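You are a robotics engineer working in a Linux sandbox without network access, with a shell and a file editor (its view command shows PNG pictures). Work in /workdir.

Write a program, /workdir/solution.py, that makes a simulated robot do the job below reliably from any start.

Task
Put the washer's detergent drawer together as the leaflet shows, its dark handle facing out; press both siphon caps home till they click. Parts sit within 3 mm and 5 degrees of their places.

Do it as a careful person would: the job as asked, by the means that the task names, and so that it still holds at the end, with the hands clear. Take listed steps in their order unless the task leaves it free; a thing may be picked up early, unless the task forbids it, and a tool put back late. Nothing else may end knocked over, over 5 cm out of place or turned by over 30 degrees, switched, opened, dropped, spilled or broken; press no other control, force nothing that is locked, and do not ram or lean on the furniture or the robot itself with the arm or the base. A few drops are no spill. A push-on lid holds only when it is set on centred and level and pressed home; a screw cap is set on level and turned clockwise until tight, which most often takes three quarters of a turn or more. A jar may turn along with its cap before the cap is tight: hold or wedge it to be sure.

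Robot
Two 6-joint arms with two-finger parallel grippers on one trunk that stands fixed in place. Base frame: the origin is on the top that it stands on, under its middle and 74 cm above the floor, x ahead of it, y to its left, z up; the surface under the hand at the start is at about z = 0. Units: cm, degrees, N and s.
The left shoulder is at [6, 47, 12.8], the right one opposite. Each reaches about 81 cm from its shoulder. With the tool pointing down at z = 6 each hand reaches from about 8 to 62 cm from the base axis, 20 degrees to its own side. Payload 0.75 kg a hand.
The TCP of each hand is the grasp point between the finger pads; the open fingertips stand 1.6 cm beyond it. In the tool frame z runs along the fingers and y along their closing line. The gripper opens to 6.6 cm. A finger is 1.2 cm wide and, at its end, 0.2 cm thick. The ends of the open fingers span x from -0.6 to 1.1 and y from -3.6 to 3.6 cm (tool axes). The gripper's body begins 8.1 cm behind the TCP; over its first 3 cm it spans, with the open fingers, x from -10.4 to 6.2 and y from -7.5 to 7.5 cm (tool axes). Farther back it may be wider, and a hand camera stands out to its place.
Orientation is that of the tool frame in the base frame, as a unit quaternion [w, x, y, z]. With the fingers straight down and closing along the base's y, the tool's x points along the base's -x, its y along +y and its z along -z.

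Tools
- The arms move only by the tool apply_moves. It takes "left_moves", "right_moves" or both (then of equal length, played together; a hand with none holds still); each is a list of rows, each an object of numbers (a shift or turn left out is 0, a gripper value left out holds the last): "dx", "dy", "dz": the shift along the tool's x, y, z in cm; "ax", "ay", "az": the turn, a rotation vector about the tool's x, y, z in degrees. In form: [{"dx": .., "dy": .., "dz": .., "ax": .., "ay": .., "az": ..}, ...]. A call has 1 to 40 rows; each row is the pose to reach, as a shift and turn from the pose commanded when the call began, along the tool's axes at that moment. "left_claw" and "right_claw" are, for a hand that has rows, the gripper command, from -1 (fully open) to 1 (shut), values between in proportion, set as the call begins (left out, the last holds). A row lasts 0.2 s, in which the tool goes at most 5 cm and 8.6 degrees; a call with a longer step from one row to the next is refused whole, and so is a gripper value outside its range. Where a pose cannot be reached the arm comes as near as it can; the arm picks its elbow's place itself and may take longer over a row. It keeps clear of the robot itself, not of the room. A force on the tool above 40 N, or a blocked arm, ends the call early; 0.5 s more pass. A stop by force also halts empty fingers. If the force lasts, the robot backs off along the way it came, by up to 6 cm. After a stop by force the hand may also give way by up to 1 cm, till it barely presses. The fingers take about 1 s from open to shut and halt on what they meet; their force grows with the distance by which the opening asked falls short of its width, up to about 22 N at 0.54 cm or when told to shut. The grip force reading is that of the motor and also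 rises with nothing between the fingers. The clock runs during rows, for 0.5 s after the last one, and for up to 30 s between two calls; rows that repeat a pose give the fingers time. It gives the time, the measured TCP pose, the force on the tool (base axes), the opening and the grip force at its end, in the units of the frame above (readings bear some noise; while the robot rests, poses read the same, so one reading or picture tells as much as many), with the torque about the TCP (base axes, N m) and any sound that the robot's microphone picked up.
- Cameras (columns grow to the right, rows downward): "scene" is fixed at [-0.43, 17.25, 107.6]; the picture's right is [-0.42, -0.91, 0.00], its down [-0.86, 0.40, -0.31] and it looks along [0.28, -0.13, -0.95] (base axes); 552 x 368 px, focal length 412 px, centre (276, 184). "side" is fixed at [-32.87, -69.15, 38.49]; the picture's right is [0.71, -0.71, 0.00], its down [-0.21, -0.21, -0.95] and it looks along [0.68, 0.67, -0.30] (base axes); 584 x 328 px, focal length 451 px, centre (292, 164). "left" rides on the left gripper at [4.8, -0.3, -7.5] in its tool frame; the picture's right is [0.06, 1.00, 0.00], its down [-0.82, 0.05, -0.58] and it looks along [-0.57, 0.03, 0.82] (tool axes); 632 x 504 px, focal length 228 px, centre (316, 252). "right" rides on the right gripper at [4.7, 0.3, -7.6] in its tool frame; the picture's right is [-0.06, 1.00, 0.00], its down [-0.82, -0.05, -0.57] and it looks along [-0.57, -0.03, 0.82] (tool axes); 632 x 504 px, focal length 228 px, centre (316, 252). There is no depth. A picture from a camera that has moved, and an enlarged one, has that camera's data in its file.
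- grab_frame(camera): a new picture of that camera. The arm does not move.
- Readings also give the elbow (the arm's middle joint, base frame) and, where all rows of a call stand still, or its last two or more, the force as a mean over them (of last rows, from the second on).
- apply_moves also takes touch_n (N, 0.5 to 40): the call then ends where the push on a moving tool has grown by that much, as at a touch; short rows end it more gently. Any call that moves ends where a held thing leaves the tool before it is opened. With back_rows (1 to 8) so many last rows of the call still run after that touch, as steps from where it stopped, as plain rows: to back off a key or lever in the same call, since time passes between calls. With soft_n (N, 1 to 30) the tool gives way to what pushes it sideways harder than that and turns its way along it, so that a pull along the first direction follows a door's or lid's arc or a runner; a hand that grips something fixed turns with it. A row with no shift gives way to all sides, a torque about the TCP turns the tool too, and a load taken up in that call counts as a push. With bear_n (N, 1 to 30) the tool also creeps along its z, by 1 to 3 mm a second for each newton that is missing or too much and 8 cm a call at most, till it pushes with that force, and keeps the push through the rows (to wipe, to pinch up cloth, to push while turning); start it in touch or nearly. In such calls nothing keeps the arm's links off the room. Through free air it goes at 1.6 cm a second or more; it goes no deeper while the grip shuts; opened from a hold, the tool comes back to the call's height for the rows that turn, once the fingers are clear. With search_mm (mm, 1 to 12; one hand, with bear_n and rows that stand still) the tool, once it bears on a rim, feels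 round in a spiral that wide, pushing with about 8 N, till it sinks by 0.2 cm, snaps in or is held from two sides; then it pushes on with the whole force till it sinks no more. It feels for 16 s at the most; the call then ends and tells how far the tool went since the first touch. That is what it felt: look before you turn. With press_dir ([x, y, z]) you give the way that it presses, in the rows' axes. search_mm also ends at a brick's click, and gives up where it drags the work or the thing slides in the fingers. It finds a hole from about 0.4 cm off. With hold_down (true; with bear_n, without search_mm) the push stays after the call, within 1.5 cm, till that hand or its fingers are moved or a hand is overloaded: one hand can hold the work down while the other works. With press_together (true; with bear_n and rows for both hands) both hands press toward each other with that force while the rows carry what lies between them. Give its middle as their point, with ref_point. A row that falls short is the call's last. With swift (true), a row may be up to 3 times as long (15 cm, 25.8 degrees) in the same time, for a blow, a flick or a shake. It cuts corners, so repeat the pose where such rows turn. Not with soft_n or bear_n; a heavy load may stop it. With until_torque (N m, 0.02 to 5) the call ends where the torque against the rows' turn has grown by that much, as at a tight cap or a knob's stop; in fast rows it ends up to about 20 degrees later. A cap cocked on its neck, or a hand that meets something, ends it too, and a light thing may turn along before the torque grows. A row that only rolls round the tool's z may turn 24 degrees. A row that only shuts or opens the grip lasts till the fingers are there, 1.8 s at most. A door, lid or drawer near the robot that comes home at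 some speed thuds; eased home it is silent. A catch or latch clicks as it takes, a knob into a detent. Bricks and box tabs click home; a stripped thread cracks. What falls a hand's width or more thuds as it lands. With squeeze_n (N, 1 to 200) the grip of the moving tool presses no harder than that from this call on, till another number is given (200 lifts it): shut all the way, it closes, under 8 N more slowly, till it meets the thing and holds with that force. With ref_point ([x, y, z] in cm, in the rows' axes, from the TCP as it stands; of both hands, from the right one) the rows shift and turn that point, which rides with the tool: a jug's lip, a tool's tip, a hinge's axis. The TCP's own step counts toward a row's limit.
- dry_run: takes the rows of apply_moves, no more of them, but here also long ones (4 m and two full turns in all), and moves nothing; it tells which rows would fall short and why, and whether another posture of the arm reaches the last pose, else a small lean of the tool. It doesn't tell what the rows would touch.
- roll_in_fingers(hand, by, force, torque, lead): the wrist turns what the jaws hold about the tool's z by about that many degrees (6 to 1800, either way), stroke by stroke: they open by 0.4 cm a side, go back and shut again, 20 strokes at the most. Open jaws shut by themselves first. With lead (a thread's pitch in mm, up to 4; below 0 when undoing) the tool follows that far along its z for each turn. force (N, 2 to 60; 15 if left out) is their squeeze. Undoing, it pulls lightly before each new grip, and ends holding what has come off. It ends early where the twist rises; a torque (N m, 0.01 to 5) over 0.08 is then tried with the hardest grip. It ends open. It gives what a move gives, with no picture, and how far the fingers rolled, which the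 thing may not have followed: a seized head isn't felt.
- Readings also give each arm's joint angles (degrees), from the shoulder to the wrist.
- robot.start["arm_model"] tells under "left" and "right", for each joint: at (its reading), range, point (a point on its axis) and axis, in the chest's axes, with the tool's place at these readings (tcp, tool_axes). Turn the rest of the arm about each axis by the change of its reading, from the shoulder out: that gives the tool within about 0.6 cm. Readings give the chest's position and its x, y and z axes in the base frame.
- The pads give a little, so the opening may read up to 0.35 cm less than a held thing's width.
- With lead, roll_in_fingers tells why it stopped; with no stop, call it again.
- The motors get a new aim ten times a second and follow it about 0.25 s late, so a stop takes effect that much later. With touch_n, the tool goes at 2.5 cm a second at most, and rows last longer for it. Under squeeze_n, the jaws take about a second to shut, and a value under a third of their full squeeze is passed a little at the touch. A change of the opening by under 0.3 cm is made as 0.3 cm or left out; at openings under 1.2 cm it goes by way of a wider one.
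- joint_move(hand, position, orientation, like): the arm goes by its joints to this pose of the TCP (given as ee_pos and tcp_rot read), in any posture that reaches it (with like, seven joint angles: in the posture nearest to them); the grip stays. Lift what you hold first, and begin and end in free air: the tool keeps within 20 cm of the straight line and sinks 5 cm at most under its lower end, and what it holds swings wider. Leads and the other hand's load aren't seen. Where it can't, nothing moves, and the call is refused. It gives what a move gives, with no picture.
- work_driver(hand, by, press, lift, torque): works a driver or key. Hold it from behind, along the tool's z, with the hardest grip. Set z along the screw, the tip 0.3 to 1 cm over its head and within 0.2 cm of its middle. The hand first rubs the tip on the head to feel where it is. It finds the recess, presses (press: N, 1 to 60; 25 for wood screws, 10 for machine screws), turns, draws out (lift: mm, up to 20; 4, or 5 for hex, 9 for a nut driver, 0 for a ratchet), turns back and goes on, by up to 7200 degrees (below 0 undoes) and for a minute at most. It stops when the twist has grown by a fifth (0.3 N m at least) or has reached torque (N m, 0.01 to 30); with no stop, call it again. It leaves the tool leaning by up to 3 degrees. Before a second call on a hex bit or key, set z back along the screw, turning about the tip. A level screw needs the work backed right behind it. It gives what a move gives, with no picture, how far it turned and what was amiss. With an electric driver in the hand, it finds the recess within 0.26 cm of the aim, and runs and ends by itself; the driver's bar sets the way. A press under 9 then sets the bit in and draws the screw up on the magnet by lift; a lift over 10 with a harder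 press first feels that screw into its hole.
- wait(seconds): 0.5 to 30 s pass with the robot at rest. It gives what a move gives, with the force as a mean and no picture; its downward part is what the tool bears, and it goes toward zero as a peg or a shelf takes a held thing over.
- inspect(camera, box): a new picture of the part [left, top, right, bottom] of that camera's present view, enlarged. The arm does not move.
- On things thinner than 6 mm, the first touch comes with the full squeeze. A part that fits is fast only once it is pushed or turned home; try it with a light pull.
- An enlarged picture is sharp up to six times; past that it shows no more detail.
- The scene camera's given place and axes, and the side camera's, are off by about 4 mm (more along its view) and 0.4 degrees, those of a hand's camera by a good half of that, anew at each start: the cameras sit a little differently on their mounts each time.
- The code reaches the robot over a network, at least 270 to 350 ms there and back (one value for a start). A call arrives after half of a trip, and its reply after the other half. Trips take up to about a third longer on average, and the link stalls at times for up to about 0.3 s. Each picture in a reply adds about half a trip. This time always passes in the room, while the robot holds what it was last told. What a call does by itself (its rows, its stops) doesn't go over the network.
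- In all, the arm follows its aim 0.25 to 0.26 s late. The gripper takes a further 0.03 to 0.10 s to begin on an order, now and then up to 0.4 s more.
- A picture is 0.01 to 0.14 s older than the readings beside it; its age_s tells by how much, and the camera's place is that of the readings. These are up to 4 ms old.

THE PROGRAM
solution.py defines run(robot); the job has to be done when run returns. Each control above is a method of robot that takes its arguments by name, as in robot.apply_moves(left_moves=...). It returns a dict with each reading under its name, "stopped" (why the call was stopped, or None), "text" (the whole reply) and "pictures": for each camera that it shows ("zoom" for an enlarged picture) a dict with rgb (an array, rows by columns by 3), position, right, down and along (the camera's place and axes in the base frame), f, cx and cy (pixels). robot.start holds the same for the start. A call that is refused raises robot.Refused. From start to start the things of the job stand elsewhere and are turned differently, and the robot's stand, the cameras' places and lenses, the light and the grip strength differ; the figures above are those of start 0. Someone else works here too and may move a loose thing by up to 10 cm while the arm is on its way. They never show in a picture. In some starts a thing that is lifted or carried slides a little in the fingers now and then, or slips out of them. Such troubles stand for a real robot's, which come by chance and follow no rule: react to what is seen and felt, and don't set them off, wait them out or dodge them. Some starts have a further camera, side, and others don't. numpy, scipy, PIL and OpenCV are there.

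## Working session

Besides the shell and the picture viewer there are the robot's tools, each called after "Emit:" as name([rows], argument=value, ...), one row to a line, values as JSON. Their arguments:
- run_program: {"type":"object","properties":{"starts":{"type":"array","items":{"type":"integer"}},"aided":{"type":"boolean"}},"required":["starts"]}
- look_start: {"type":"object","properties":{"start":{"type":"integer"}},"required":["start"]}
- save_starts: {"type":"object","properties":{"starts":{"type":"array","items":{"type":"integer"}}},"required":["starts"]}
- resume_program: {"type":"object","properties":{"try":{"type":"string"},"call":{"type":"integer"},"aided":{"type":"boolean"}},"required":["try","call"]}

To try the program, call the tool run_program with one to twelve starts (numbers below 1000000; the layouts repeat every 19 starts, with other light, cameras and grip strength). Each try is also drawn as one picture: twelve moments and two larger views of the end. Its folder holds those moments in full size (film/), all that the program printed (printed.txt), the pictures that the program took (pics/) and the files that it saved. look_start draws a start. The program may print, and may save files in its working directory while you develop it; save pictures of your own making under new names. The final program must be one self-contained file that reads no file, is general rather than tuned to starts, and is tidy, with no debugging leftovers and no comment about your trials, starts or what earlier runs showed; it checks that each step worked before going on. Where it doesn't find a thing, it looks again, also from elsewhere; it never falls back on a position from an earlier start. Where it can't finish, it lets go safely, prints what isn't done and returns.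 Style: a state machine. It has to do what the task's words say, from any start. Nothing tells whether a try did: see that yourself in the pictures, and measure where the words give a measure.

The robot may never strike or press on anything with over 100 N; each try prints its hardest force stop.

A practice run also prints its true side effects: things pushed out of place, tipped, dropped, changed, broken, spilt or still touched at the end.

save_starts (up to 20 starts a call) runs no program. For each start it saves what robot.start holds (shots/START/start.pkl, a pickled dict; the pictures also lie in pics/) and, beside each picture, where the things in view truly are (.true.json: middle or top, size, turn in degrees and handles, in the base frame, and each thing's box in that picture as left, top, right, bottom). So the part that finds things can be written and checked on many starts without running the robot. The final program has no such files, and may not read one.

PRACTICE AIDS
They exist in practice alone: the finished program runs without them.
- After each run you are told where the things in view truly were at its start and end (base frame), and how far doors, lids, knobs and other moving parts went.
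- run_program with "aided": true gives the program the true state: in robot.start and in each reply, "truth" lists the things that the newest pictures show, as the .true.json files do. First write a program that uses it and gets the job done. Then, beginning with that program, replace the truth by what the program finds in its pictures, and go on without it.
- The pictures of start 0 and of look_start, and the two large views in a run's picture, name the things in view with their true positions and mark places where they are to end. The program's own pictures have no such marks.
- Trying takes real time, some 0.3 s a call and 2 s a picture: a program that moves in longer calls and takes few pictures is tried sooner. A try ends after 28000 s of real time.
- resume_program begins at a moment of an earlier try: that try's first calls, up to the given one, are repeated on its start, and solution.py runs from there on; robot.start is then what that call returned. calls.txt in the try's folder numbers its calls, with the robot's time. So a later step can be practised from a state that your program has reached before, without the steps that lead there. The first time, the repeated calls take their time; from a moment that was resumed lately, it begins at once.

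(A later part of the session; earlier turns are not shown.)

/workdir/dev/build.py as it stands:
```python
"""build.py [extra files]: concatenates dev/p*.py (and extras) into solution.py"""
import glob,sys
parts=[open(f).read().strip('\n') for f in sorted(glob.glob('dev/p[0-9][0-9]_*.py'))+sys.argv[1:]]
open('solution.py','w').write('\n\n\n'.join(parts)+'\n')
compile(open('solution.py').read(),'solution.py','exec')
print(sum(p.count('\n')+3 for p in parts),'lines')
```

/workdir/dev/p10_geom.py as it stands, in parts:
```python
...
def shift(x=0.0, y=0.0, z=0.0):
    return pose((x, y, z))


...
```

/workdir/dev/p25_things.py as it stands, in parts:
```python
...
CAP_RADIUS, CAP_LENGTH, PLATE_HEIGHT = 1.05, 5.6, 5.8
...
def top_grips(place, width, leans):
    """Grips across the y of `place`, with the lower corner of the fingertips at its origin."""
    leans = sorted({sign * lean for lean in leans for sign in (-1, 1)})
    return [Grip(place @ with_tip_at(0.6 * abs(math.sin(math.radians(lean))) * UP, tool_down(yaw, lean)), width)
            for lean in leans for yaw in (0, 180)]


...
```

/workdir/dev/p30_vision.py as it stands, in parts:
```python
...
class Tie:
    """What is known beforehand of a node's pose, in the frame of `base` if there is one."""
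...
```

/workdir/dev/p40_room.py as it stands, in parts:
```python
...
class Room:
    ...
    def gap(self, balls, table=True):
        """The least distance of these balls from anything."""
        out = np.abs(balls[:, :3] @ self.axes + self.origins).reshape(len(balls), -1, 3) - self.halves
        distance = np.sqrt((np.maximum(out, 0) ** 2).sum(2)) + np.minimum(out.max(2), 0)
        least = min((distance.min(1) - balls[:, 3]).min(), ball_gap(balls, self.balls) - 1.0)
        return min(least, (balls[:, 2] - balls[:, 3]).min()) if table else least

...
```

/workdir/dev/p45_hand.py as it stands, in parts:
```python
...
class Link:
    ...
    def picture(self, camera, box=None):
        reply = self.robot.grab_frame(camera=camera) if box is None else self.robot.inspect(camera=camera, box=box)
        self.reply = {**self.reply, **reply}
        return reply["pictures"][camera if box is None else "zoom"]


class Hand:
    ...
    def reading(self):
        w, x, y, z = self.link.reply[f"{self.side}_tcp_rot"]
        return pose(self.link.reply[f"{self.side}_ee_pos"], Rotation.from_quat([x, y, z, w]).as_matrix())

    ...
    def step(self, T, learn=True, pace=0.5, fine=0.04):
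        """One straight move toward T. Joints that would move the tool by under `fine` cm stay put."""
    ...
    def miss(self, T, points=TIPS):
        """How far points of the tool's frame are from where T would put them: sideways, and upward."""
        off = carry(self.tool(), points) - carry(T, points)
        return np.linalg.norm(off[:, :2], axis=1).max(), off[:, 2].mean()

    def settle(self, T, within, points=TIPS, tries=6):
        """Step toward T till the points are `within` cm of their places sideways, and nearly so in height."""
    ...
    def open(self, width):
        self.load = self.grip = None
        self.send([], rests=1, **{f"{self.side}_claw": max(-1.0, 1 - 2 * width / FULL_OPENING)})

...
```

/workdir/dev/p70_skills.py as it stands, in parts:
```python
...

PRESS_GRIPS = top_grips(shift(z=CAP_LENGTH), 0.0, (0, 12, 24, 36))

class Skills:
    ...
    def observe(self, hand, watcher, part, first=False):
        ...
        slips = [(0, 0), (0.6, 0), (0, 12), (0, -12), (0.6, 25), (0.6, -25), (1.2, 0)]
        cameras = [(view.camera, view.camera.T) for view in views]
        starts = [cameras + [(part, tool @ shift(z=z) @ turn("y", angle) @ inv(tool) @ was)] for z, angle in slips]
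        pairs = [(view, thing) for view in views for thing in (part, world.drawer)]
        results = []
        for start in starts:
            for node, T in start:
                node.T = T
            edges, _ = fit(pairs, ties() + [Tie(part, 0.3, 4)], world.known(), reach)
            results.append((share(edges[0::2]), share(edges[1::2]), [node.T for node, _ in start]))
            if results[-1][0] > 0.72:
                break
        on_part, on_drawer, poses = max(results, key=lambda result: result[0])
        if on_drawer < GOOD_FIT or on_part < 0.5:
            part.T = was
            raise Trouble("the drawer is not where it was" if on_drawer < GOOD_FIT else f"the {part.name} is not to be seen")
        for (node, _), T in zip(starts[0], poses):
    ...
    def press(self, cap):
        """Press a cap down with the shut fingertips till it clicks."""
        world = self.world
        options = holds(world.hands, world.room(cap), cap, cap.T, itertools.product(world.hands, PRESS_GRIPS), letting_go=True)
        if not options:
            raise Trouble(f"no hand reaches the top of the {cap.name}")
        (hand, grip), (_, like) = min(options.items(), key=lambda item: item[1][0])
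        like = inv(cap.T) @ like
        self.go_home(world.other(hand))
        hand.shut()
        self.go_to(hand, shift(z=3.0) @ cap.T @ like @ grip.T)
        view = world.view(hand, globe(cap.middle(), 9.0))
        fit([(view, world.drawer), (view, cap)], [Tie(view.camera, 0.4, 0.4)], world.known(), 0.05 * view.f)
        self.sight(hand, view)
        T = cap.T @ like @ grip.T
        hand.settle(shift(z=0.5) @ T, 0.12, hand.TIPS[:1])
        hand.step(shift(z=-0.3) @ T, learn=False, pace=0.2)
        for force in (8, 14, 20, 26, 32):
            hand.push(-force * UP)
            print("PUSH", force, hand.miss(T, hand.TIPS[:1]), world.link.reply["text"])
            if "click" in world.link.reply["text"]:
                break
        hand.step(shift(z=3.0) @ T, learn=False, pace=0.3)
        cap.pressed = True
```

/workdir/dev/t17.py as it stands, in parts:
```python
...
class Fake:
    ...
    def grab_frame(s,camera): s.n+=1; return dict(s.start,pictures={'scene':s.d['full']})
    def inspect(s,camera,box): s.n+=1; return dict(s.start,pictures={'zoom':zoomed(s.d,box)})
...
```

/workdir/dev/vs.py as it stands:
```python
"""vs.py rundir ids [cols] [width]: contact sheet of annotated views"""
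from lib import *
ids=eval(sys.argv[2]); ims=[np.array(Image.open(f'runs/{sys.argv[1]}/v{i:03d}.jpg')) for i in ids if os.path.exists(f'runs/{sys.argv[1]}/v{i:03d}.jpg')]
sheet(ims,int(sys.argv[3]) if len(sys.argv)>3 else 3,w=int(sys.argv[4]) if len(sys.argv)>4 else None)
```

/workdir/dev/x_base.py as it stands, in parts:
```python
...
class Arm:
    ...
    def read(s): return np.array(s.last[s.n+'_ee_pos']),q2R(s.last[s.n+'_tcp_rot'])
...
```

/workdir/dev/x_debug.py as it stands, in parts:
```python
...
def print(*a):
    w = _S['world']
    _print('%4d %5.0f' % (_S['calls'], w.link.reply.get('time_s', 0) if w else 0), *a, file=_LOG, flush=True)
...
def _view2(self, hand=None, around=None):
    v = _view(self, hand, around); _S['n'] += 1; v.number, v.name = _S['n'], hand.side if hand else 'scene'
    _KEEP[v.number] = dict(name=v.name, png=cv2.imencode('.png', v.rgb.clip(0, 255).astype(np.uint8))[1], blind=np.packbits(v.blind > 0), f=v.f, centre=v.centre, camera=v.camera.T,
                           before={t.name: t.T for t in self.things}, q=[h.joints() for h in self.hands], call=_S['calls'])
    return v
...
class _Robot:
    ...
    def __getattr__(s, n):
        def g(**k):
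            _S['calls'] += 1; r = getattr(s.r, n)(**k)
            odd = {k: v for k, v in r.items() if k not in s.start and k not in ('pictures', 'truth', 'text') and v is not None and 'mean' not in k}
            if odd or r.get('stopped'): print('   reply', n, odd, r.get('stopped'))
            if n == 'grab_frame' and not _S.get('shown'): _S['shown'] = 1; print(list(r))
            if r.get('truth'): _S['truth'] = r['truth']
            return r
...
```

Emit:
run_program(starts=[0,5])

```text
start 0: the program ran to its end; ended at 206 s after 93 calls; force stops 0; side effects: none; picture: runs/016_start0/film.png
truly, at the start (base frame, cm): detergent drawer body middle [21.8, -3.4, 2.2], turned -67.0 degrees; divider wall middle [25.0, 21.8, 3.7], turned -85.0 degrees; divider wall middle [25.7, 12.8, 3.7], turned -85.0 degrees; liquid gate middle [25.4, 17.3, 3.7], turned -85.0 degrees; softener insert middle [24.2, -33.2, 2.9], turned -7.0 degrees; bleach insert middle [46.3, -31.1, 2.9], turned -148.0 degrees; drawer fascia middle [27.1, -23.1, 3.0], turned 1.0 degrees; blue siphon cap middle [39.0, 10.0, 1.1], turned -75.0 degrees; green siphon cap middle [8.5, -27.1, 1.1], turned 56.0 degrees; slotted holder middle [25.4, 17.3, 1.1], turned -85.0 degrees
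truly, at the end (base frame, cm): detergent drawer body middle [21.8, -3.3, 2.2], turned -67.0 degrees; divider wall middle [25.0, 21.8, 3.7], turned -85.0 degrees; divider wall middle [25.7, 12.8, 3.7], turned -85.0 degrees; liquid gate middle [25.4, 17.3, 3.7], turned -85.0 degrees; softener insert middle [24.2, -33.2, 2.9], turned -7.0 degrees; bleach insert middle [46.3, -31.1, 2.9], turned -148.0 degrees; drawer fascia middle [27.1, -23.1, 3.0], turned 1.0 degrees; blue siphon cap middle [28.5, -0.5, 3.3], turned 50.0 degrees; green siphon cap middle [8.5, -27.1, 1.1], turned 56.0 degrees; slotted holder middle [25.4, 17.3, 1.1], turned -85.0 degrees; leaflet middle [52.3, 0.8, 13.3], turned -91.0 degrees
ress
    self.skills.press(self.part)
    ~~~~~~~~~~~~~~~~~^^^^^^^^^^^
  File "solution.py", line 1798, in g
    r = f(self, *a, **k)
  File "solution.py", line 1659, in press
    raise Trouble(f"no hand reaches the top of the {cap.name}")
<run_path>.Trouble: no hand reaches the top of the blue cap

calls 93 real 210 seated 1

start 5: the program ran to its end; ended at 224 s after 98 calls; force stops 0; side effects: none; picture: runs/016_start5/film.png
truly, at the start (base frame, cm): detergent drawer body middle [36.2, 3.2, 2.2], turned -96.0 degrees; divider wall middle [40.1, 28.6, 3.7], turned -100.0 degrees; divider wall middle [38.6, 19.7, 3.7], turned -100.0 degrees; liquid gate middle [39.3, 24.1, 3.7], turned -100.0 degrees; softener insert middle [34.7, -13.4, 2.9], turned -97.0 degrees; bleach insert middle [32.7, -20.8, 2.9], turned 95.0 degrees; drawer fascia middle [23.5, -21.4, 3.0], turned -109.0 degrees; blue siphon cap middle [48.5, -22.8, 1.1], turned 62.0 degrees; green siphon cap middle [45.7, -11.8, 1.1], turned 114.0 degrees;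 slotted holder middle [39.3, 24.1, 1.1], turned -100.0 degrees; leaflet middle [64.4, 6.3, 13.3], turned -90.0 degrees
truly, at the end (base frame, cm): detergent drawer body middle [36.2, 3.2, 2.2], turned -96.0 degrees; divider wall middle [40.1, 28.6, 3.7], turned -100.0 degrees; divider wall middle [38.6, 19.7, 3.7], turned -100.0 degrees; liquid gate middle [39.3, 24.1, 3.7], turned -100.0 degrees; softener insert middle [34.7, -13.4, 2.9], turned -97.0 degrees; bleach insert middle [32.7, -20.8, 2.9], turned 95.0 degrees; drawer fascia middle [23.5, -21.4, 3.0], turned -109.0 degrees; blue siphon cap middle [43.4, 2.4, 3.3], turned -100.0 degrees; green siphon cap middle [45.7, -11.8, 1.1], turned 114.0 degrees; slotted holder middle [39.3, 24.1, 1.1], turned -100.0 degrees; leaflet middle [64.4, 6.3, 13.3], turned -90.0 degrees
ress
    self.skills.press(self.part)
    ~~~~~~~~~~~~~~~~~^^^^^^^^^^^
  File "solution.py", line 1798, in g
    r = f(self, *a, **k)
  File "solution.py", line 1659, in press
    raise Trouble(f"no hand reaches the top of the {cap.name}")
<run_path>.Trouble: no hand reaches the top of the blue cap

calls 98 real 226 seated 1
```

```bash
cd /workdir && cut -c1-190 runs/016_start0/log.txt | grep -v -E '^ +(File|r = |self\.|~|job|state)' | head -90
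```

```text
   1     0    reply apply_moves {"left joints allow a turn about the tool's z of": [170.0, -170.0]} None
   2     3    reply apply_moves {"right joints allow a turn about the tool's z of": [170.0, -170.0]} None
   3     6    reply grab_frame {'taken': ''} None
   3     6 ['stopped', 'text', 'taken', 'pictures']
   4     6    reply inspect {'3.38 times; it has an f, cx and cy of its own': ''} None
   4     6   confirm drawer True [ 23.2  -3.2 -67. ] 2:s dr0.95
   5     6    reply inspect {'4.68 times; it has an f, cx and cy of its own': ''} None
   5     6   confirm fascia True [ 27.5 -23.1   1.2] 3:s fa0.84
   6     6    reply inspect {'6.00 times; it has an f, cx and cy of its own': ''} None
   6     6   confirm softener insert True [ 24.6 -33.3 173.5] 4:s so0.95
   7     6    reply inspect {'6.00 times; it has an f, cx and cy of its own': ''} None
   7     6   confirm bleach insert True [  46.7  -31.3 -148.5] 5:s bl0.96
   8     6    reply inspect {'6.00 times; it has an f, cx and cy of its own': ''} None
   8     6   confirm gate True [25.7 17.   4.7] 6:s ga0.85
   9     6    reply inspect {'5.94 times; it has an f, cx and cy of its own': ''} None
   9     6   confirm blue cap True [ 39.3   9.8 104.8] 7:s bl0.85
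  10     6    reply inspect {'6.00 times; it has an f, cx and cy of its own': ''} None
  10     6   confirm green cap True [  8.9 -27.3  56.4] 8:s gr0.94
  11     6    reply inspect {'2.90 times; it has an f, cx and cy of its own': ''} None
  12     6    reply inspect {'4.49 times; it has an f, cx and cy of its own': ''} None
  12     6   confirm right divider True [25.3 21.5  4.6] 10:s ri0.92
  13     6    reply inspect {'2.90 times; it has an f, cx and cy of its own': ''} None
  14     6    reply inspect {'4.49 times; it has an f, cx and cy of its own': ''} None
  14     6   confirm left divider True [26.  12.5  4.6] 12:s le0.93
  15     6    reply apply_moves {"left joints allow a turn about the tool's z of": [160.0, -180.0]} None
  16    22    reply grab_frame {'taken': ''} None
  17    22    reply grab_frame {'taken': ''} None
  17    22   learn left [0.80 0.76 -0.52|-0.1 -3.7 -0.9] 14:l dr0.97
  18    22    reply apply_moves {"left joints allow a turn about the tool's z of": [310.0, -40.0]} None
  19    31    reply inspect {'1.63 times; it has an f, cx and cy of its own': ''} None
  19    31   learn left [-0.41 0.92 0.25|-0.1 0.3 -0.5] 15:l dr0.95
  20    31    reply apply_moves {"left joints allow a turn about the tool's z of": [180.0, -170.0]} None
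  21    38    reply inspect {'1.73 times; it has an f, cx and cy of its own': ''} None
  21    38   learn left [-0.15 0.12 -0.01|0.1 -0.0 0.1] 16:l dr0.94
  22    38    reply apply_moves {"left joints allow a turn about the tool's z of": [50.0, -300.0]} None
  23    45    reply inspect {'1.74 times; it has an f, cx and cy of its own': ''} None
  23    45   learn left [-0.03 -0.02 -0.07|0.2 0.0 -0.1] 17:l dr0.96
  24    45    reply apply_moves {"left joints allow a turn about the tool's z of": [160.0, -180.0]} None
  25    51    reply inspect {'1.90 times; it has an f, cx and cy of its own': ''} None
  25    51   learn left [0.14 0.05 -0.01|0.2 -0.0 -0.0] 18:l dr0.98
  26    51    reply apply_moves {"left joints allow a turn about the tool's z of": [170.0, -170.0]} None
  27    59    reply apply_moves {"right joints allow a turn about the tool's z of": [170.0, -170.0]} None
  28    66    reply grab_frame {'taken': ''} None
  29    66    reply grab_frame {'taken': ''} None
  29    66   learn right [0.68 -0.30 -0.01|-0.9 -3.7 3.7] 20:r dr0.98
  30    66    reply apply_moves {"right joints allow a turn about the tool's z of": [20.0, -320.0]} None
  31    75    reply inspect {'1.60 times; it has an f, cx and cy of its own': ''} None
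  31    75   learn right [0.30 -0.68 -0.78|0.1 -0.4 0.2] 21:r dr0.97
  32    75    reply apply_moves {"right joints allow a turn about the tool's z of": [190.0, -150.0]} None
  33    84    reply inspect {'1.87 times; it has an f, cx and cy of its own': ''} None
  33    84   learn right [0.02 0.00 -0.04|0.4 -0.0 -0.0] 22:r dr0.94
  34    84    reply apply_moves {"right joints allow a turn about the tool's z of": [280.0, -70.0]} None
  35    93    reply inspect {'1.82 times; it has an f, cx and cy of its own': ''} None
  35    93   learn right [0.05 0.00 0.01|-0.1 0.2 -0.1] 23:r dr0.91
  36    93    reply apply_moves {"right joints allow a turn about the tool's z of": [180.0, -170.0]} None
  37   100    reply inspect {'1.75 times; it has an f, cx and cy of its own': ''} None
  37   100   learn right [0.11 0.08 -0.18|-0.2 0.2 -0.1] 24:r dr0.97
  38   100    reply apply_moves {"right joints allow a turn about the tool's z of": [180.0, -170.0]} None
  39   106    reply grab_frame {'taken': ''} None
  40   106    reply inspect {'3.39 times; it has an f, cx and cy of its own': ''} None
  40   106   confirm drawer True [ 23.2  -3.2 -67. ] 26:s dr0.96
  41   106    reply inspect {'5.94 times; it has an f, cx and cy of its own': ''} None
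  41   106   confirm blue cap True [ 39.3   9.8 104.8] 27:s bl0.84
  42   106    reply apply_moves {"left joints allow a turn about the tool's z of": [100.0, -240.0]} None
  43   114    reply inspect {'3.74 times; it has an f, cx and cy of its own': ''} None
  43   114   look_at blue cap [ 39.5   9.7 104.6] drift [-0.02 -0.08 0.18|0.0 0.0 -0.0] 28:l bl0.71
  43   114   examine blue cap [ 39.5   9.7 -75.4] 
  43   114 TAKE park blue cap left cost 4.4 lean 0>0
  44   114    reply apply_moves {"left joints allow a turn about the tool's z of": [100.0, -240.0]} None
  45   116    reply apply_moves {"left joints allow a turn about the tool's z of": [150.0, -200.0]} None
  46   122    reply inspect {'2.53 times; it has an f, cx and cy of its own': ''} None
  46   122   look_at blue cap [ 39.4   9.8 -75.4] drift [-0.02 0.02 -0.06|-0.0 -0.0 -0.0] 29:l bl0.89
  47   122    reply apply_moves {"left joints allow a turn about the tool's z of": [150.0, -200.0]} None
  48   124    reply inspect {'2.07 times; it has an f, cx and cy of its own': ''} None
  48   124   look_at blue cap [ 39.4   9.8 -75.5] drift [-0.02 0.02 -0.03|-0.0 -0.0 -0.0] 30:l bl0.91
  49   124    reply apply_moves {"left joints allow a turn about the tool's z of": [150.0, -200.0]} None
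  50   126    reply apply_moves {"left joints allow a turn about the tool's z of": [150.0, -200.0]} None
  50   127   take opening 1.96 slip [0.01 0.00 0.16|0.0 -0.0 0.0] 
  51   127    reply apply_moves {"left joints allow a turn about the tool's z of": [150.0, -200.0]} None
  52   130    reply apply_moves {"left joints allow a turn about the tool's z of": [270.0, -80.0]} None
  53   138    reply apply_moves {"left joints allow a turn about the tool's z of": [270.0, -80.0]} None
  54   139    reply apply_moves {"left joints allow a turn about the tool's z of": [270.0, -80.0]} None
  55   140    reply apply_moves {"left joints allow a turn about the tool's z of": [270.0, -80.0]} None
  56   142    reply apply_moves {"left joints allow a turn about the tool's z of": [270.0, -80.0]} None
  57   143    reply apply_moves {"left joints allow a turn about the tool's z of": [270.0, -80.0]} None
  58   145    reply apply_moves {"left joints allow a turn about the tool's z of": [170.0, -170.0]} None
  59   149    reply grab_frame {'taken': ''} None
  60   149    reply inspect {'3.39 times; it has an f, cx and cy of its own': ''} None
  60   149   confirm drawer True [ 23.2  -3.2 -67. ] 32:s dr0.96
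  61   149    reply inspect {'6.00 times; it has an f, cx and cy of its own': ''} None
```

```bash
cd /workdir && python - <<'E'
s=open('dev/x_debug.py').read()
s=s.replace("and 'mean' not in k}","and 'mean' not in k and 'joints allow' not in k and k != 'taken' and 'times; it' not in k}")
s=s.replace("            if n == 'grab_frame' and not _S.get('shown'): _S['shown'] = 1; print(list(r))\n","")
s=s.replace("    _KEEP[v.number] = dict(","""    if hand:
        d = gap(hand.reading() @ hand.calibration.told_mount, v.told)
        if d[0] > 0.03 or d[1] > 0.1: print('   creep', np.array(d))
    _KEEP[v.number] = dict(""")
open('dev/x_debug.py','w').write(s)
s=open('dev/p45_hand.py').read()
s=s.replace('''        reply = self.robot.grab_frame(camera=camera) if box is None else self.robot.inspect(camera=camera, box=box)
        self.reply = {**self.reply, **reply}
        return reply["pictures"][camera if box is None else "zoom"]
''','''        if box is None:
            return self.robot.grab_frame(camera=camera)["pictures"][camera]
        return self.robot.inspect(camera=camera, box=box)["pictures"]["zoom"]
''')
open('dev/p45_hand.py','w').write(s)
E
for r in 0 5; do grep -v -E "joints allow|times; it|taken|^ +(File|r = |self\.|~|job|state)" runs/016_start$r/log.txt | awk '$1>60' | cut -c1-200; done; python dev/vs.py 016_start0 "range(28,46)" 4 470
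```

```text
  61   149   confirm blue cap True [40.1 28.9 64. ] 33:s bl0.97
  61   149 TAKE seat blue cap left cost 2.6 lean 43>47
  64   156   look_at blue cap [40.3 29.  64.1] drift [-0.01 0.05 0.06|-0.0 0.0 -0.0] 34:l bl0.97
  66   159   look_at blue cap [40.3 28.9 64.1] drift [0.02 0.05 0.03|-0.0 0.1 -0.0] 35:l bl0.82
  68   162   take opening 1.99 slip [0.03 0.00 -0.04|0.0 -0.1 0.0] 
  71   178       at [-0.25 -0.06 5.33|0.5 1.0 -0.4] [-4.  4.  1.]
  75   185   observe [-0.17 0.10 5.38|0.4 0.3 5.5] grip [0.06 0.09 0.09|4.4 0.2 3.8] drift [0.06 -0.02 0.03|-0.1 -0.1 0.2] 36:l dr0.93 bl0.93 | 37:r dr0.97 bl0.86
  76   188       at [-0.13 -0.02 3.50|0.4 0.2 -0.2] [-5.  4. -0.]
  77   189       at [-0.02 -0.02 3.50|0.1 0.2 -0.3] [-3.  2.  0.]
  79   189   observe [0.02 -0.02 3.51|-0.1 -0.4 6.4] grip [0.02 0.19 0.12|9.6 0.5 8.0] drift [0.03 0.00 0.04|-0.1 -0.3 0.2] 38:l dr0.90 bl0.83 | 39:r dr0.96 bl0.89
  80   192       at [-0.03 0.05 3.37|0.0 -0.0 0.2] [-4.  5. -0.]
  81   193       at [-0.01 0.06 3.38|0.1 -0.3 -0.2] [-4.  4.  0.]
  82   194       at [0.08 0.04 3.67|-0.0 -0.3 -0.4] [-4.  4. -2.]
  83   195       at [0.06 -0.04 3.56|-0.0 -0.2 -0.5] [ 1. -1.  2.]
  84   197       at [0.01 -0.06 2.15|-0.2 0.0 0.1] [ 1. -0.  2.]
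  85   198       at [-0.05 -0.08 0.99|-0.0 -0.2 0.1] [-0. -1.  1.]
  86   199       at [0.00 -0.06 0.81|-0.1 0.1 0.2] [-4.  4. -0.]
  88   199   observe [0.03 -0.06 0.74|0.3 0.2 -2.6] grip [0.04 0.17 0.07|7.7 0.2 6.1] drift [0.06 0.04 0.07|-0.1 -0.1 0.2] 40:l dr0.88 bl0.63 | 41:r dr0.96 bl0.78
  93   204   observe [0.01 -0.09 0.12|0.1 -0.3 2.5] grip  drift [0.03 0.04 -0.01|0.0 -0.1 0.3] 42:l dr0.92 bl0.89 | 43:r dr0.98 bl0.85
  93   204   !! press no hand reaches the top of the blue cap 
  93   204 Traceback (most recent call last):
    raise Trouble(f"no hand reaches the top of the {cap.name}")
<run_path>.Trouble: no hand reaches the top of the blue cap
  93   204 
  93   204 calls 93 real 210 seated 1
  65   168   confirm drawer True [ 37.4   2.9 -95.8] 35:s dr0.99
  66   168   confirm blue cap True [ 49.6 -23.  -81.5] 36:s bl0.97
  66   168 TAKE seat blue cap right cost 2.5 lean 43>47
  69   176   look_at blue cap [ 49.4 -23.1 -81.3] drift [0.06 0.06 -0.04|-0.0 0.1 -0.0] 37:r bl0.94
  71   178   look_at blue cap [ 49.4 -23.  -81.3] drift [0.04 0.06 -0.03|-0.0 0.1 -0.0] 38:r bl0.87
  73   182   take opening 2.00 slip [0.05 0.00 0.11|0.0 0.0 0.0] 
  75   193       at [-0.57 -0.30 7.56|3.3 0.6 1.8] [-3. -2.  1.]
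  76   194       at [0.09 -0.20 5.95|0.1 -0.7 0.0] [0. 1. 1.]
  80   203   observe [0.27 -0.20 5.52|-0.2 -0.1 6.2] grip [-0.06 -0.18 0.19|-6.7 0.7 -5.8] drift [0.10 -0.13 0.09|-0.3 -0.2 0.1] 39:r dr0.98 bl0.86 | 40:l dr0.91 bl0.95
  81   206       at [-0.11 0.05 3.57|0.3 0.2 0.2] [-6. -4.  0.]
  82   207       at [0.05 -0.02 3.46|-0.3 -0.0 0.1] [ 4.  3. -0.]
  84   207   observe [0.05 -0.02 3.47|-0.6 0.3 3.7] grip [-0.06 -0.12 0.20|-3.7 1.1 -3.4] drift [0.11 -0.12 0.07|-0.1 -0.2 0.2] 41:r dr0.96 bl0.90 | 42:l dr0.90 bl0.92
  85   210       at [0.09 0.20 3.14|-0.2 -0.4 -0.1] [ 5.  4. -1.]
  86   211       at [0.11 0.19 3.15|0.0 -0.3 -0.3] [ 6.  5. -1.]
  87   212       at [-0.04 0.04 3.24|0.2 0.1 0.1] [ 4.  3. -2.]
  88   213       at [0.01 0.02 3.39|0.1 0.1 -0.1] [ 5.  5. -2.]
  89   215       at [0.11 -0.09 2.20|0.1 -0.2 0.3] [1. 0. 1.]
  90   216       at [0.08 -0.07 1.08|-0.0 -0.5 0.2] [0. 0. 1.]
  91   217       at [0.07 -0.05 1.01|0.2 -0.1 0.4] [1. 1. 1.]
  93   217   observe [-0.01 -0.05 1.00|-0.1 0.1 0.5] grip [-0.07 -0.11 0.19|-3.7 1.4 -3.7] drift [0.06 -0.13 0.12|-0.3 -0.1 -0.0] 43:r dr0.96 bl0.84 | 44:l dr0.93 bl0.95
  98   223   observe [0.01 -0.12 0.10|-0.2 0.2 1.9] grip  drift [-0.03 -0.18 0.07|-0.4 0.1 -0.1] 45:r dr0.97 bl0.87 | 46:l dr0.92 bl0.84
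  98   223   !! press no hand reaches the top of the blue cap 
  98   223 Traceback (most recent call last):
    raise Trouble(f"no hand reaches the top of the {cap.name}")
<run_path>.Trouble: no hand reaches the top of the blue cap
  98   223 
  98   223 calls 98 real 226 seated 1
```

View /workdir/tmp/a.png

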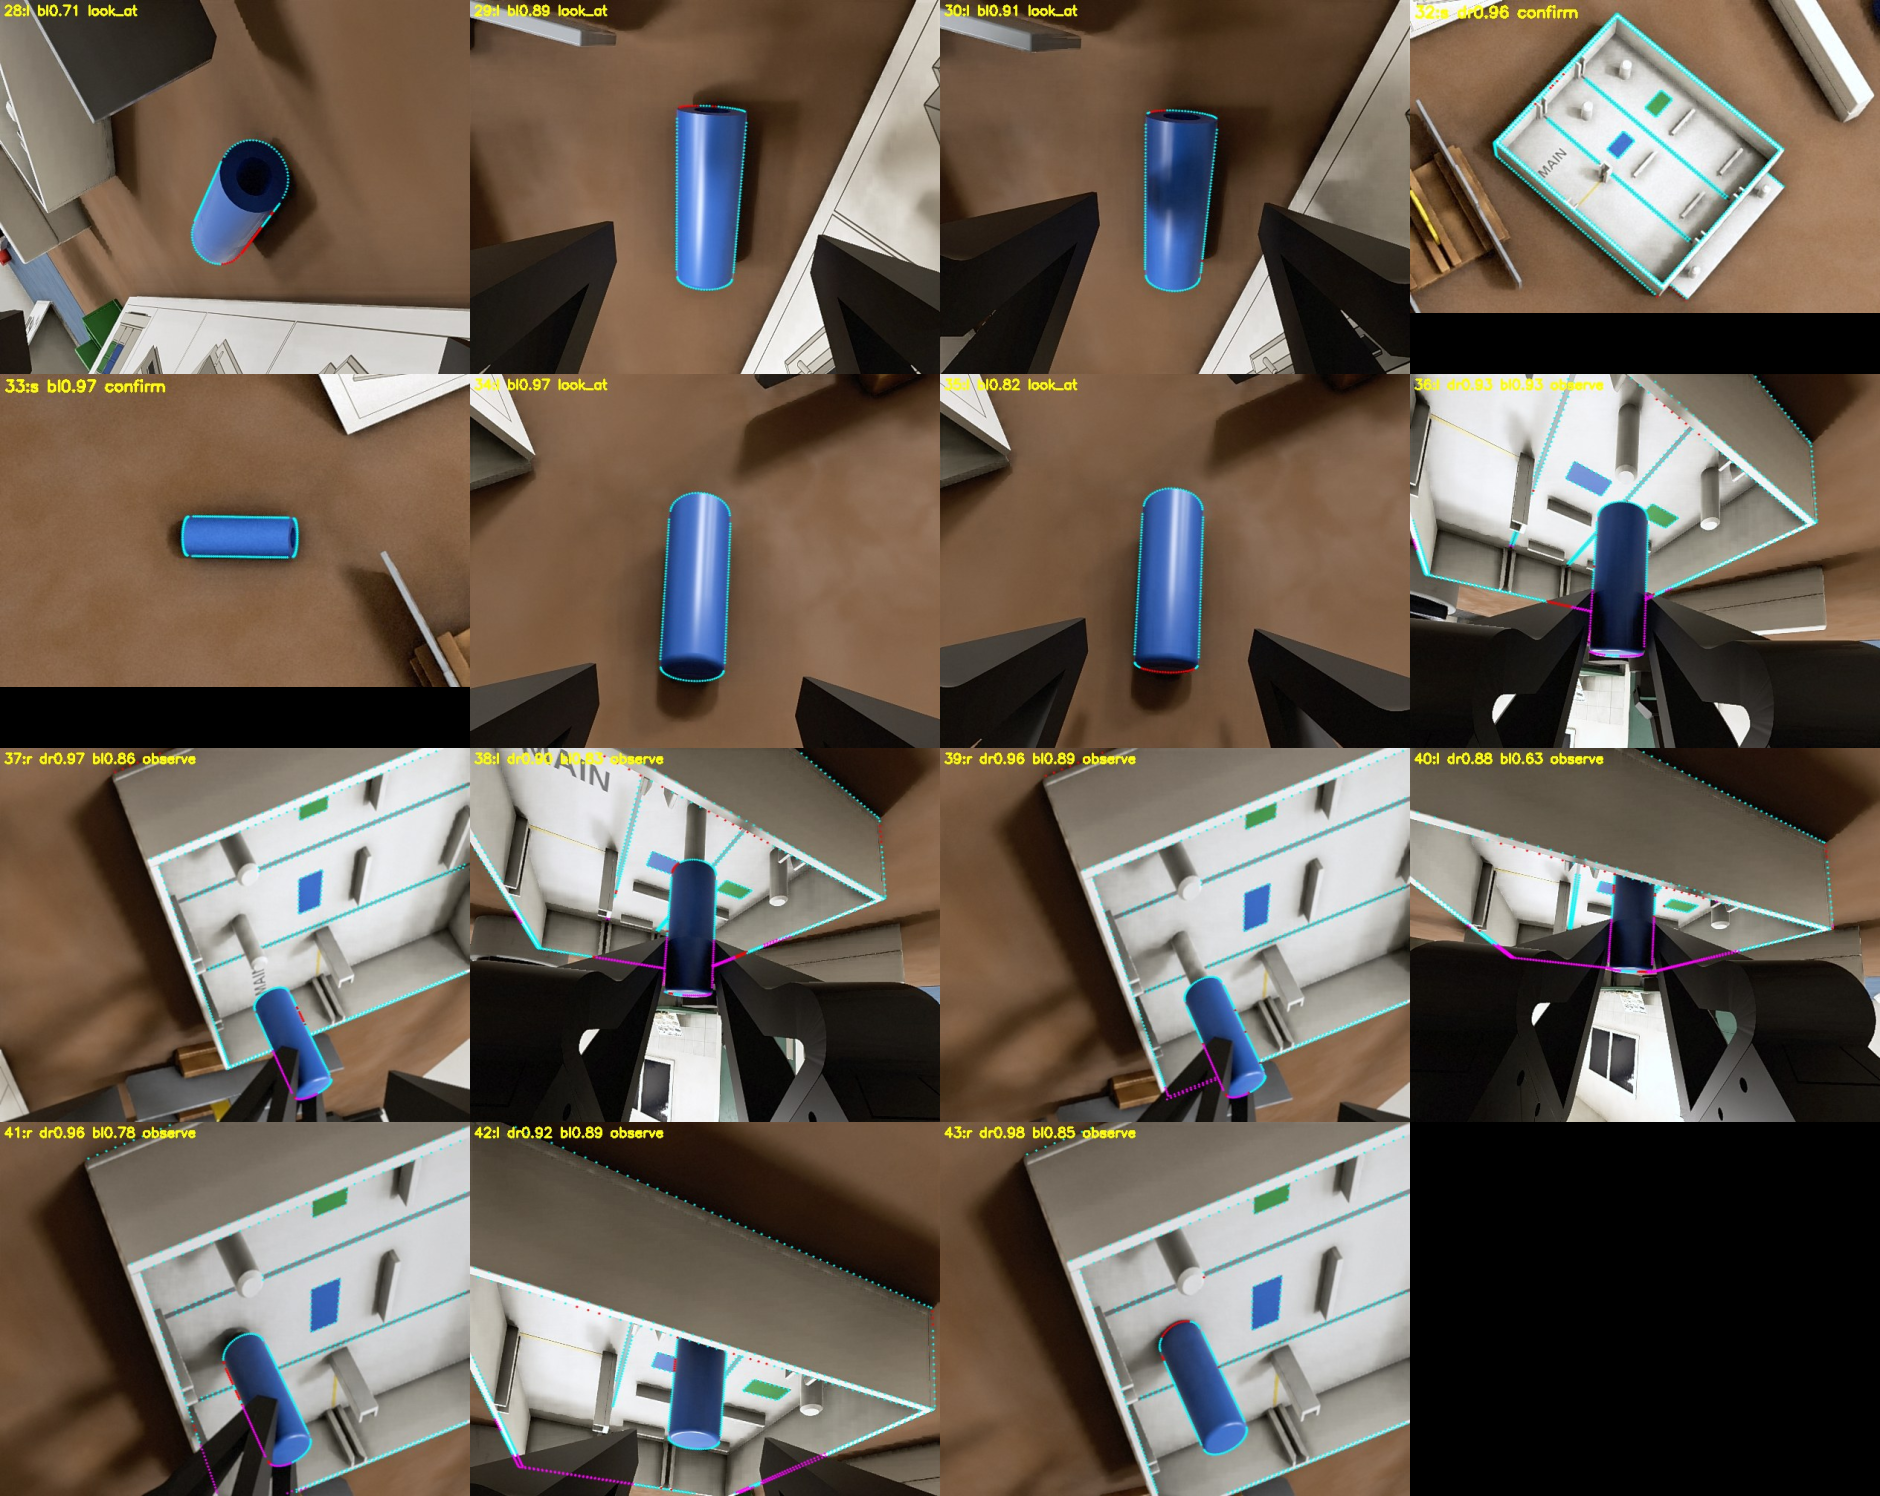

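```bash
cd /workdir && python - <<'E'
s=open('dev/p70_skills.py').read()
s=s.replace("PRESS_GRIPS = top_grips(shift(z=CAP_LENGTH), 0.0,","PRESS_GRIPS = top_grips(shift(z=CAP_LENGTH + 0.5), 0.0,")
s=s.replace("Tie(part, 0.3, 4)","Tie(part, 0.3, (4, 4, 0.1 if part.shape.rods else 4))")
s=s.replace('''        hand.settle(shift(z=0.5) @ T, 0.12, hand.TIPS[:1])
        hand.step(shift(z=-0.3) @ T, learn=False, pace=0.2)''','''        hand.settle(T, 0.12, hand.TIPS[:1])
        hand.step(shift(z=-0.8) @ T, learn=False, pace=0.2)''')
s=s.replace('''print("PUSH", force, hand.miss(T, hand.TIPS[:1]), world.link.reply["text"])''','''print("PUSH", force, np.array(hand.miss(T, hand.TIPS[:1])), world.link.reply[hand.side + "_ft_force"])''')
open('dev/p70_skills.py','w').write(s)
E
cat > dev/lg.sh <<'E'
#!/bin/bash
# lg.sh RUNDIR FROM TO [grep -v pattern]
grep -v -E "^ +(File|r = |self\.|~|job|state)${4:+|$4}" runs/$1/log.txt | awk -v a=${2:-0} -v b=${3:-99999} '$1+0>=a && $1+0<=b' | sed -E 's/-0\./-./g; s/([ [|a-z])0\./\1./g; s/ +/ /g' | cut -c1-200
E
chmod +x dev/lg.sh; python dev/build.py dev/x_debug.py
```

```text
1847 lines
```

Emit:
run_program(starts=[0,5,6,12])

```text
start 0: the program ran to its end; ended at 235 s after 104 calls; force stops 1, the hardest at 43 N; side effects: none; picture: runs/017_start0/film.png
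truly, at the start (base frame, cm): detergent drawer body middle [21.8, -3.4, 2.2], turned -67.0 degrees; divider wall middle [25.0, 21.8, 3.7], turned -85.0 degrees; divider wall middle [25.7, 12.8, 3.7], turned -85.0 degrees; liquid gate middle [25.4, 17.3, 3.7], turned -85.0 degrees; softener insert middle [24.2, -33.2, 2.9], turned -7.0 degrees; bleach insert middle [46.3, -31.1, 2.9], turned -148.0 degrees; drawer fascia middle [27.1, -23.1, 3.0], turned 1.0 degrees; blue siphon cap middle [39.0, 10.0, 1.1], turned -75.0 degrees; green siphon cap middle [8.5, -27.1, 1.1], turned 56.0 degrees; slotted holder middle [25.4, 17.3, 1.1], turned -85.0 degrees
truly, at the end (base frame, cm): detergent drawer body middle [21.8, -3.4, 2.2], turned -67.0 degrees; divider wall middle [25.0, 21.8, 3.7], turned -85.0 degrees; divider wall middle [25.7, 12.8, 3.7], turned -85.0 degrees; liquid gate middle [25.4, 17.3, 3.7], turned -85.0 degrees; softener insert middle [24.2, -33.2, 2.9], turned -7.0 degrees; bleach insert middle [46.3, -31.1, 2.9], turned -148.0 degrees; drawer fascia middle [27.1, -23.1, 3.0], turned 1.0 degrees; blue siphon cap middle [28.5, -0.6, 3.2], turned 44.0 degrees; green siphon cap middle [8.5, -27.1, 1.1], turned 56.0 degrees; slotted holder middle [25.4, 17.3, 1.1], turned -85.0 degrees; leaflet middle [52.3, 0.8, 13.3], turned -91.0 degrees
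y", line 1026, in _send_rows
    raise Trouble(f"the {self.side} arm was stopped: {amiss}")
<run_path>.Trouble: the right arm was stopped: stopped in row 3 (right hand): the force on the tool passed its limit at 43 N (the readings are from after the stop); the commanded pose is now the measured one

calls 104 real 273 seated 1

start 5: the program ran to its end; ended at 261 s after 122 calls; force stops 1, the hardest at 40 N; side effects: none; picture: runs/017_start5/film.png
truly, at the start (base frame, cm): detergent drawer body middle [36.2, 3.2, 2.2], turned -96.0 degrees; divider wall middle [40.1, 28.6, 3.7], turned -100.0 degrees; divider wall middle [38.6, 19.7, 3.7], turned -100.0 degrees; liquid gate middle [39.3, 24.1, 3.7], turned -100.0 degrees; softener insert middle [34.7, -13.4, 2.9], turned -97.0 degrees; bleach insert middle [32.7, -20.8, 2.9], turned 95.0 degrees; drawer fascia middle [23.5, -21.4, 3.0], turned -109.0 degrees; blue siphon cap middle [48.5, -22.8, 1.1], turned 62.0 degrees; green siphon cap middle [45.7, -11.8, 1.1], turned 114.0 degrees; slotted holder middle [39.3, 24.1, 1.1], turned -100.0 degrees; leaflet middle [64.4, 6.3, 13.3], turned -90.0 degrees
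truly, at the end (base frame, cm): detergent drawer body middle [35.4, 3.7, 2.2], turned -96.0 degrees; divider wall middle [40.1, 28.6, 3.7], turned -100.0 degrees; divider wall middle [38.6, 19.7, 3.7], turned -100.0 degrees; liquid gate middle [39.3, 24.1, 3.7], turned -100.0 degrees; softener insert middle [34.7, -13.4, 2.9], turned -97.0 degrees; bleach insert middle [32.7, -20.8, 2.9], turned 95.0 degrees; drawer fascia middle [23.5, -21.4, 3.0], turned -109.0 degrees; blue siphon cap middle [42.6, 3.0, 3.2], turned -82.0 degrees; green siphon cap middle [45.7, -11.8, 1.1], turned 114.0 degrees; leaflet middle [64.4, 6.3, 13.3], turned -90.0 degrees; slotted holder middle [39.3, 24.1, 1.1], turned -100.0 degrees
.py", line 1026, in _send_rows
    raise Trouble(f"the {self.side} arm was stopped: {amiss}")
<run_path>.Trouble: the left arm was stopped: stopped in row 4 (left hand): the force on the tool passed its limit at 40 N (the readings are from after the stop); the commanded pose is now the measured one

calls 122 real 304 seated 1

start 6: the program ran to its end; ended at 493 s after 270 calls; force stops 1, the hardest at 40 N; side effects: none; picture: runs/017_start6/film.png
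truly, at the start (base frame, cm): detergent drawer body middle [29.7, 2.8, 2.2], turned -88.0 degrees; divider wall middle [34.3, 27.2, 3.7], turned -52.0 degrees; divider wall middle [39.9, 20.1, 3.7], turned -52.0 degrees; liquid gate middle [37.1, 23.6, 3.7], turned -52.0 degrees; softener insert middle [47.0, -7.4, 2.9], turned 86.0 degrees; bleach insert middle [43.8, -20.6, 2.9], turned 45.0 degrees; drawer fascia middle [29.1, -18.6, 3.0], turned 7.0 degrees; blue siphon cap middle [22.2, -8.7, 1.0], turned -131.0 degrees; green siphon cap middle [47.1, 4.4, 1.1], turned -124.0 degrees; slotted holder middle [37.1, 23.6, 1.1], turned -52.0 degrees; leaflet middle [63.7, 5.2, 13.3], turned -90.0 degrees
truly, at the end (base frame, cm): detergent drawer body middle [30.3, 4.5, 2.2], turned -86.0 degrees; divider wall middle [34.3, 27.2, 3.7], turned -52.0 degrees; divider wall middle [39.9, 20.1, 3.7], turned -52.0 degrees; liquid gate middle [37.1, 23.6, 3.7], turned -52.0 degrees; softener insert middle [47.0, -7.4, 2.9], turned 86.0 degrees; bleach insert middle [43.8, -20.6, 2.9], turned 45.0 degrees; drawer fascia middle [29.1, -18.6, 3.0], turned 7.0 degrees; blue siphon cap middle [37.5, 5.0, 3.2], turned -45.0 degrees; green siphon cap middle [38.0, -0.5, 3.2], turned 46.0 degrees; slotted holder middle [37.1, 23.6, 1.1], turned -52.0 degrees; leaflet middle [63.7, 5.2, 13.3], turned -90.0 degrees
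.py", line 1026, in _send_rows
    raise Trouble(f"the {self.side} arm was stopped: {amiss}")
<run_path>.Trouble: the left arm was stopped: stopped in row 3 (left hand): the force on the tool passed its limit at 40 N (the readings are from after the stop); the commanded pose is now the measured one

calls 270 real 621 seated 2

start 12: the program ran to its end; ended at 179 s after 66 calls; force stops 0; side effects: none; picture: runs/017_start12/film.png
truly, at the start (base frame, cm): detergent drawer body middle [33.3, 3.0, 2.2], turned -95.0 degrees; divider wall middle [27.2, 25.7, 3.7], turned -86.0 degrees; divider wall middle [27.9, 16.7, 3.7], turned -86.0 degrees; liquid gate middle [27.5, 21.2, 3.7], turned -86.0 degrees; softener insert middle [48.1, -23.3, 2.9], turned -109.0 degrees; bleach insert middle [31.1, -16.2, 2.9], turned -180.0 degrees; drawer fascia middle [13.2, -13.3, 3.0], turned 10.0 degrees; blue siphon cap middle [42.6, -11.9, 1.1], turned -10.0 degrees; green siphon cap middle [31.2, -27.6, 1.1], turned 158.0 degrees; slotted holder middle [27.5, 21.2, 1.1], turned -86.0 degrees; leaflet middle [61.4, 7.9, 13.3], turned -83.0 degrees
truly, at the end (base frame, cm): detergent drawer body middle [33.3, 3.0, 2.2], turned -95.0 degrees; divider wall middle [27.2, 25.7, 3.7], turned -86.0 degrees; divider wall middle [27.9, 16.7, 3.7], turned -86.0 degrees; liquid gate middle [27.5, 21.2, 3.7], turned -86.0 degrees; softener insert middle [48.1, -23.3, 2.9], turned -109.0 degrees; bleach insert middle [31.1, -16.2, 2.9], turned -180.0 degrees; drawer fascia middle [13.2, -13.3, 3.0], turned 10.0 degrees; blue siphon cap middle [37.8, -13.5, 1.1], turned 91.0 degrees; green siphon cap middle [31.2, -27.6, 1.1], turned 158.0 degrees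; leaflet middle [61.4, 7.9, 13.3], turned -83.0 degrees; slotted holder middle [27.5, 21.2, 1.1], turned -86.0 degrees
, line 1539, in take
    self.look_at(hand, thing)
    ~~~~~~~~~~~~^^^^^^^^^^^^^
  File "solution.py", line 1801, in g
    r = f(self, *a, **k)
  File "solution.py", line 1501, in look_at
    raise Trouble(f"the {thing.name} is not where it was")
<run_path>.Trouble: the blue cap is not where it was

calls 66 real 188 seated 0
```

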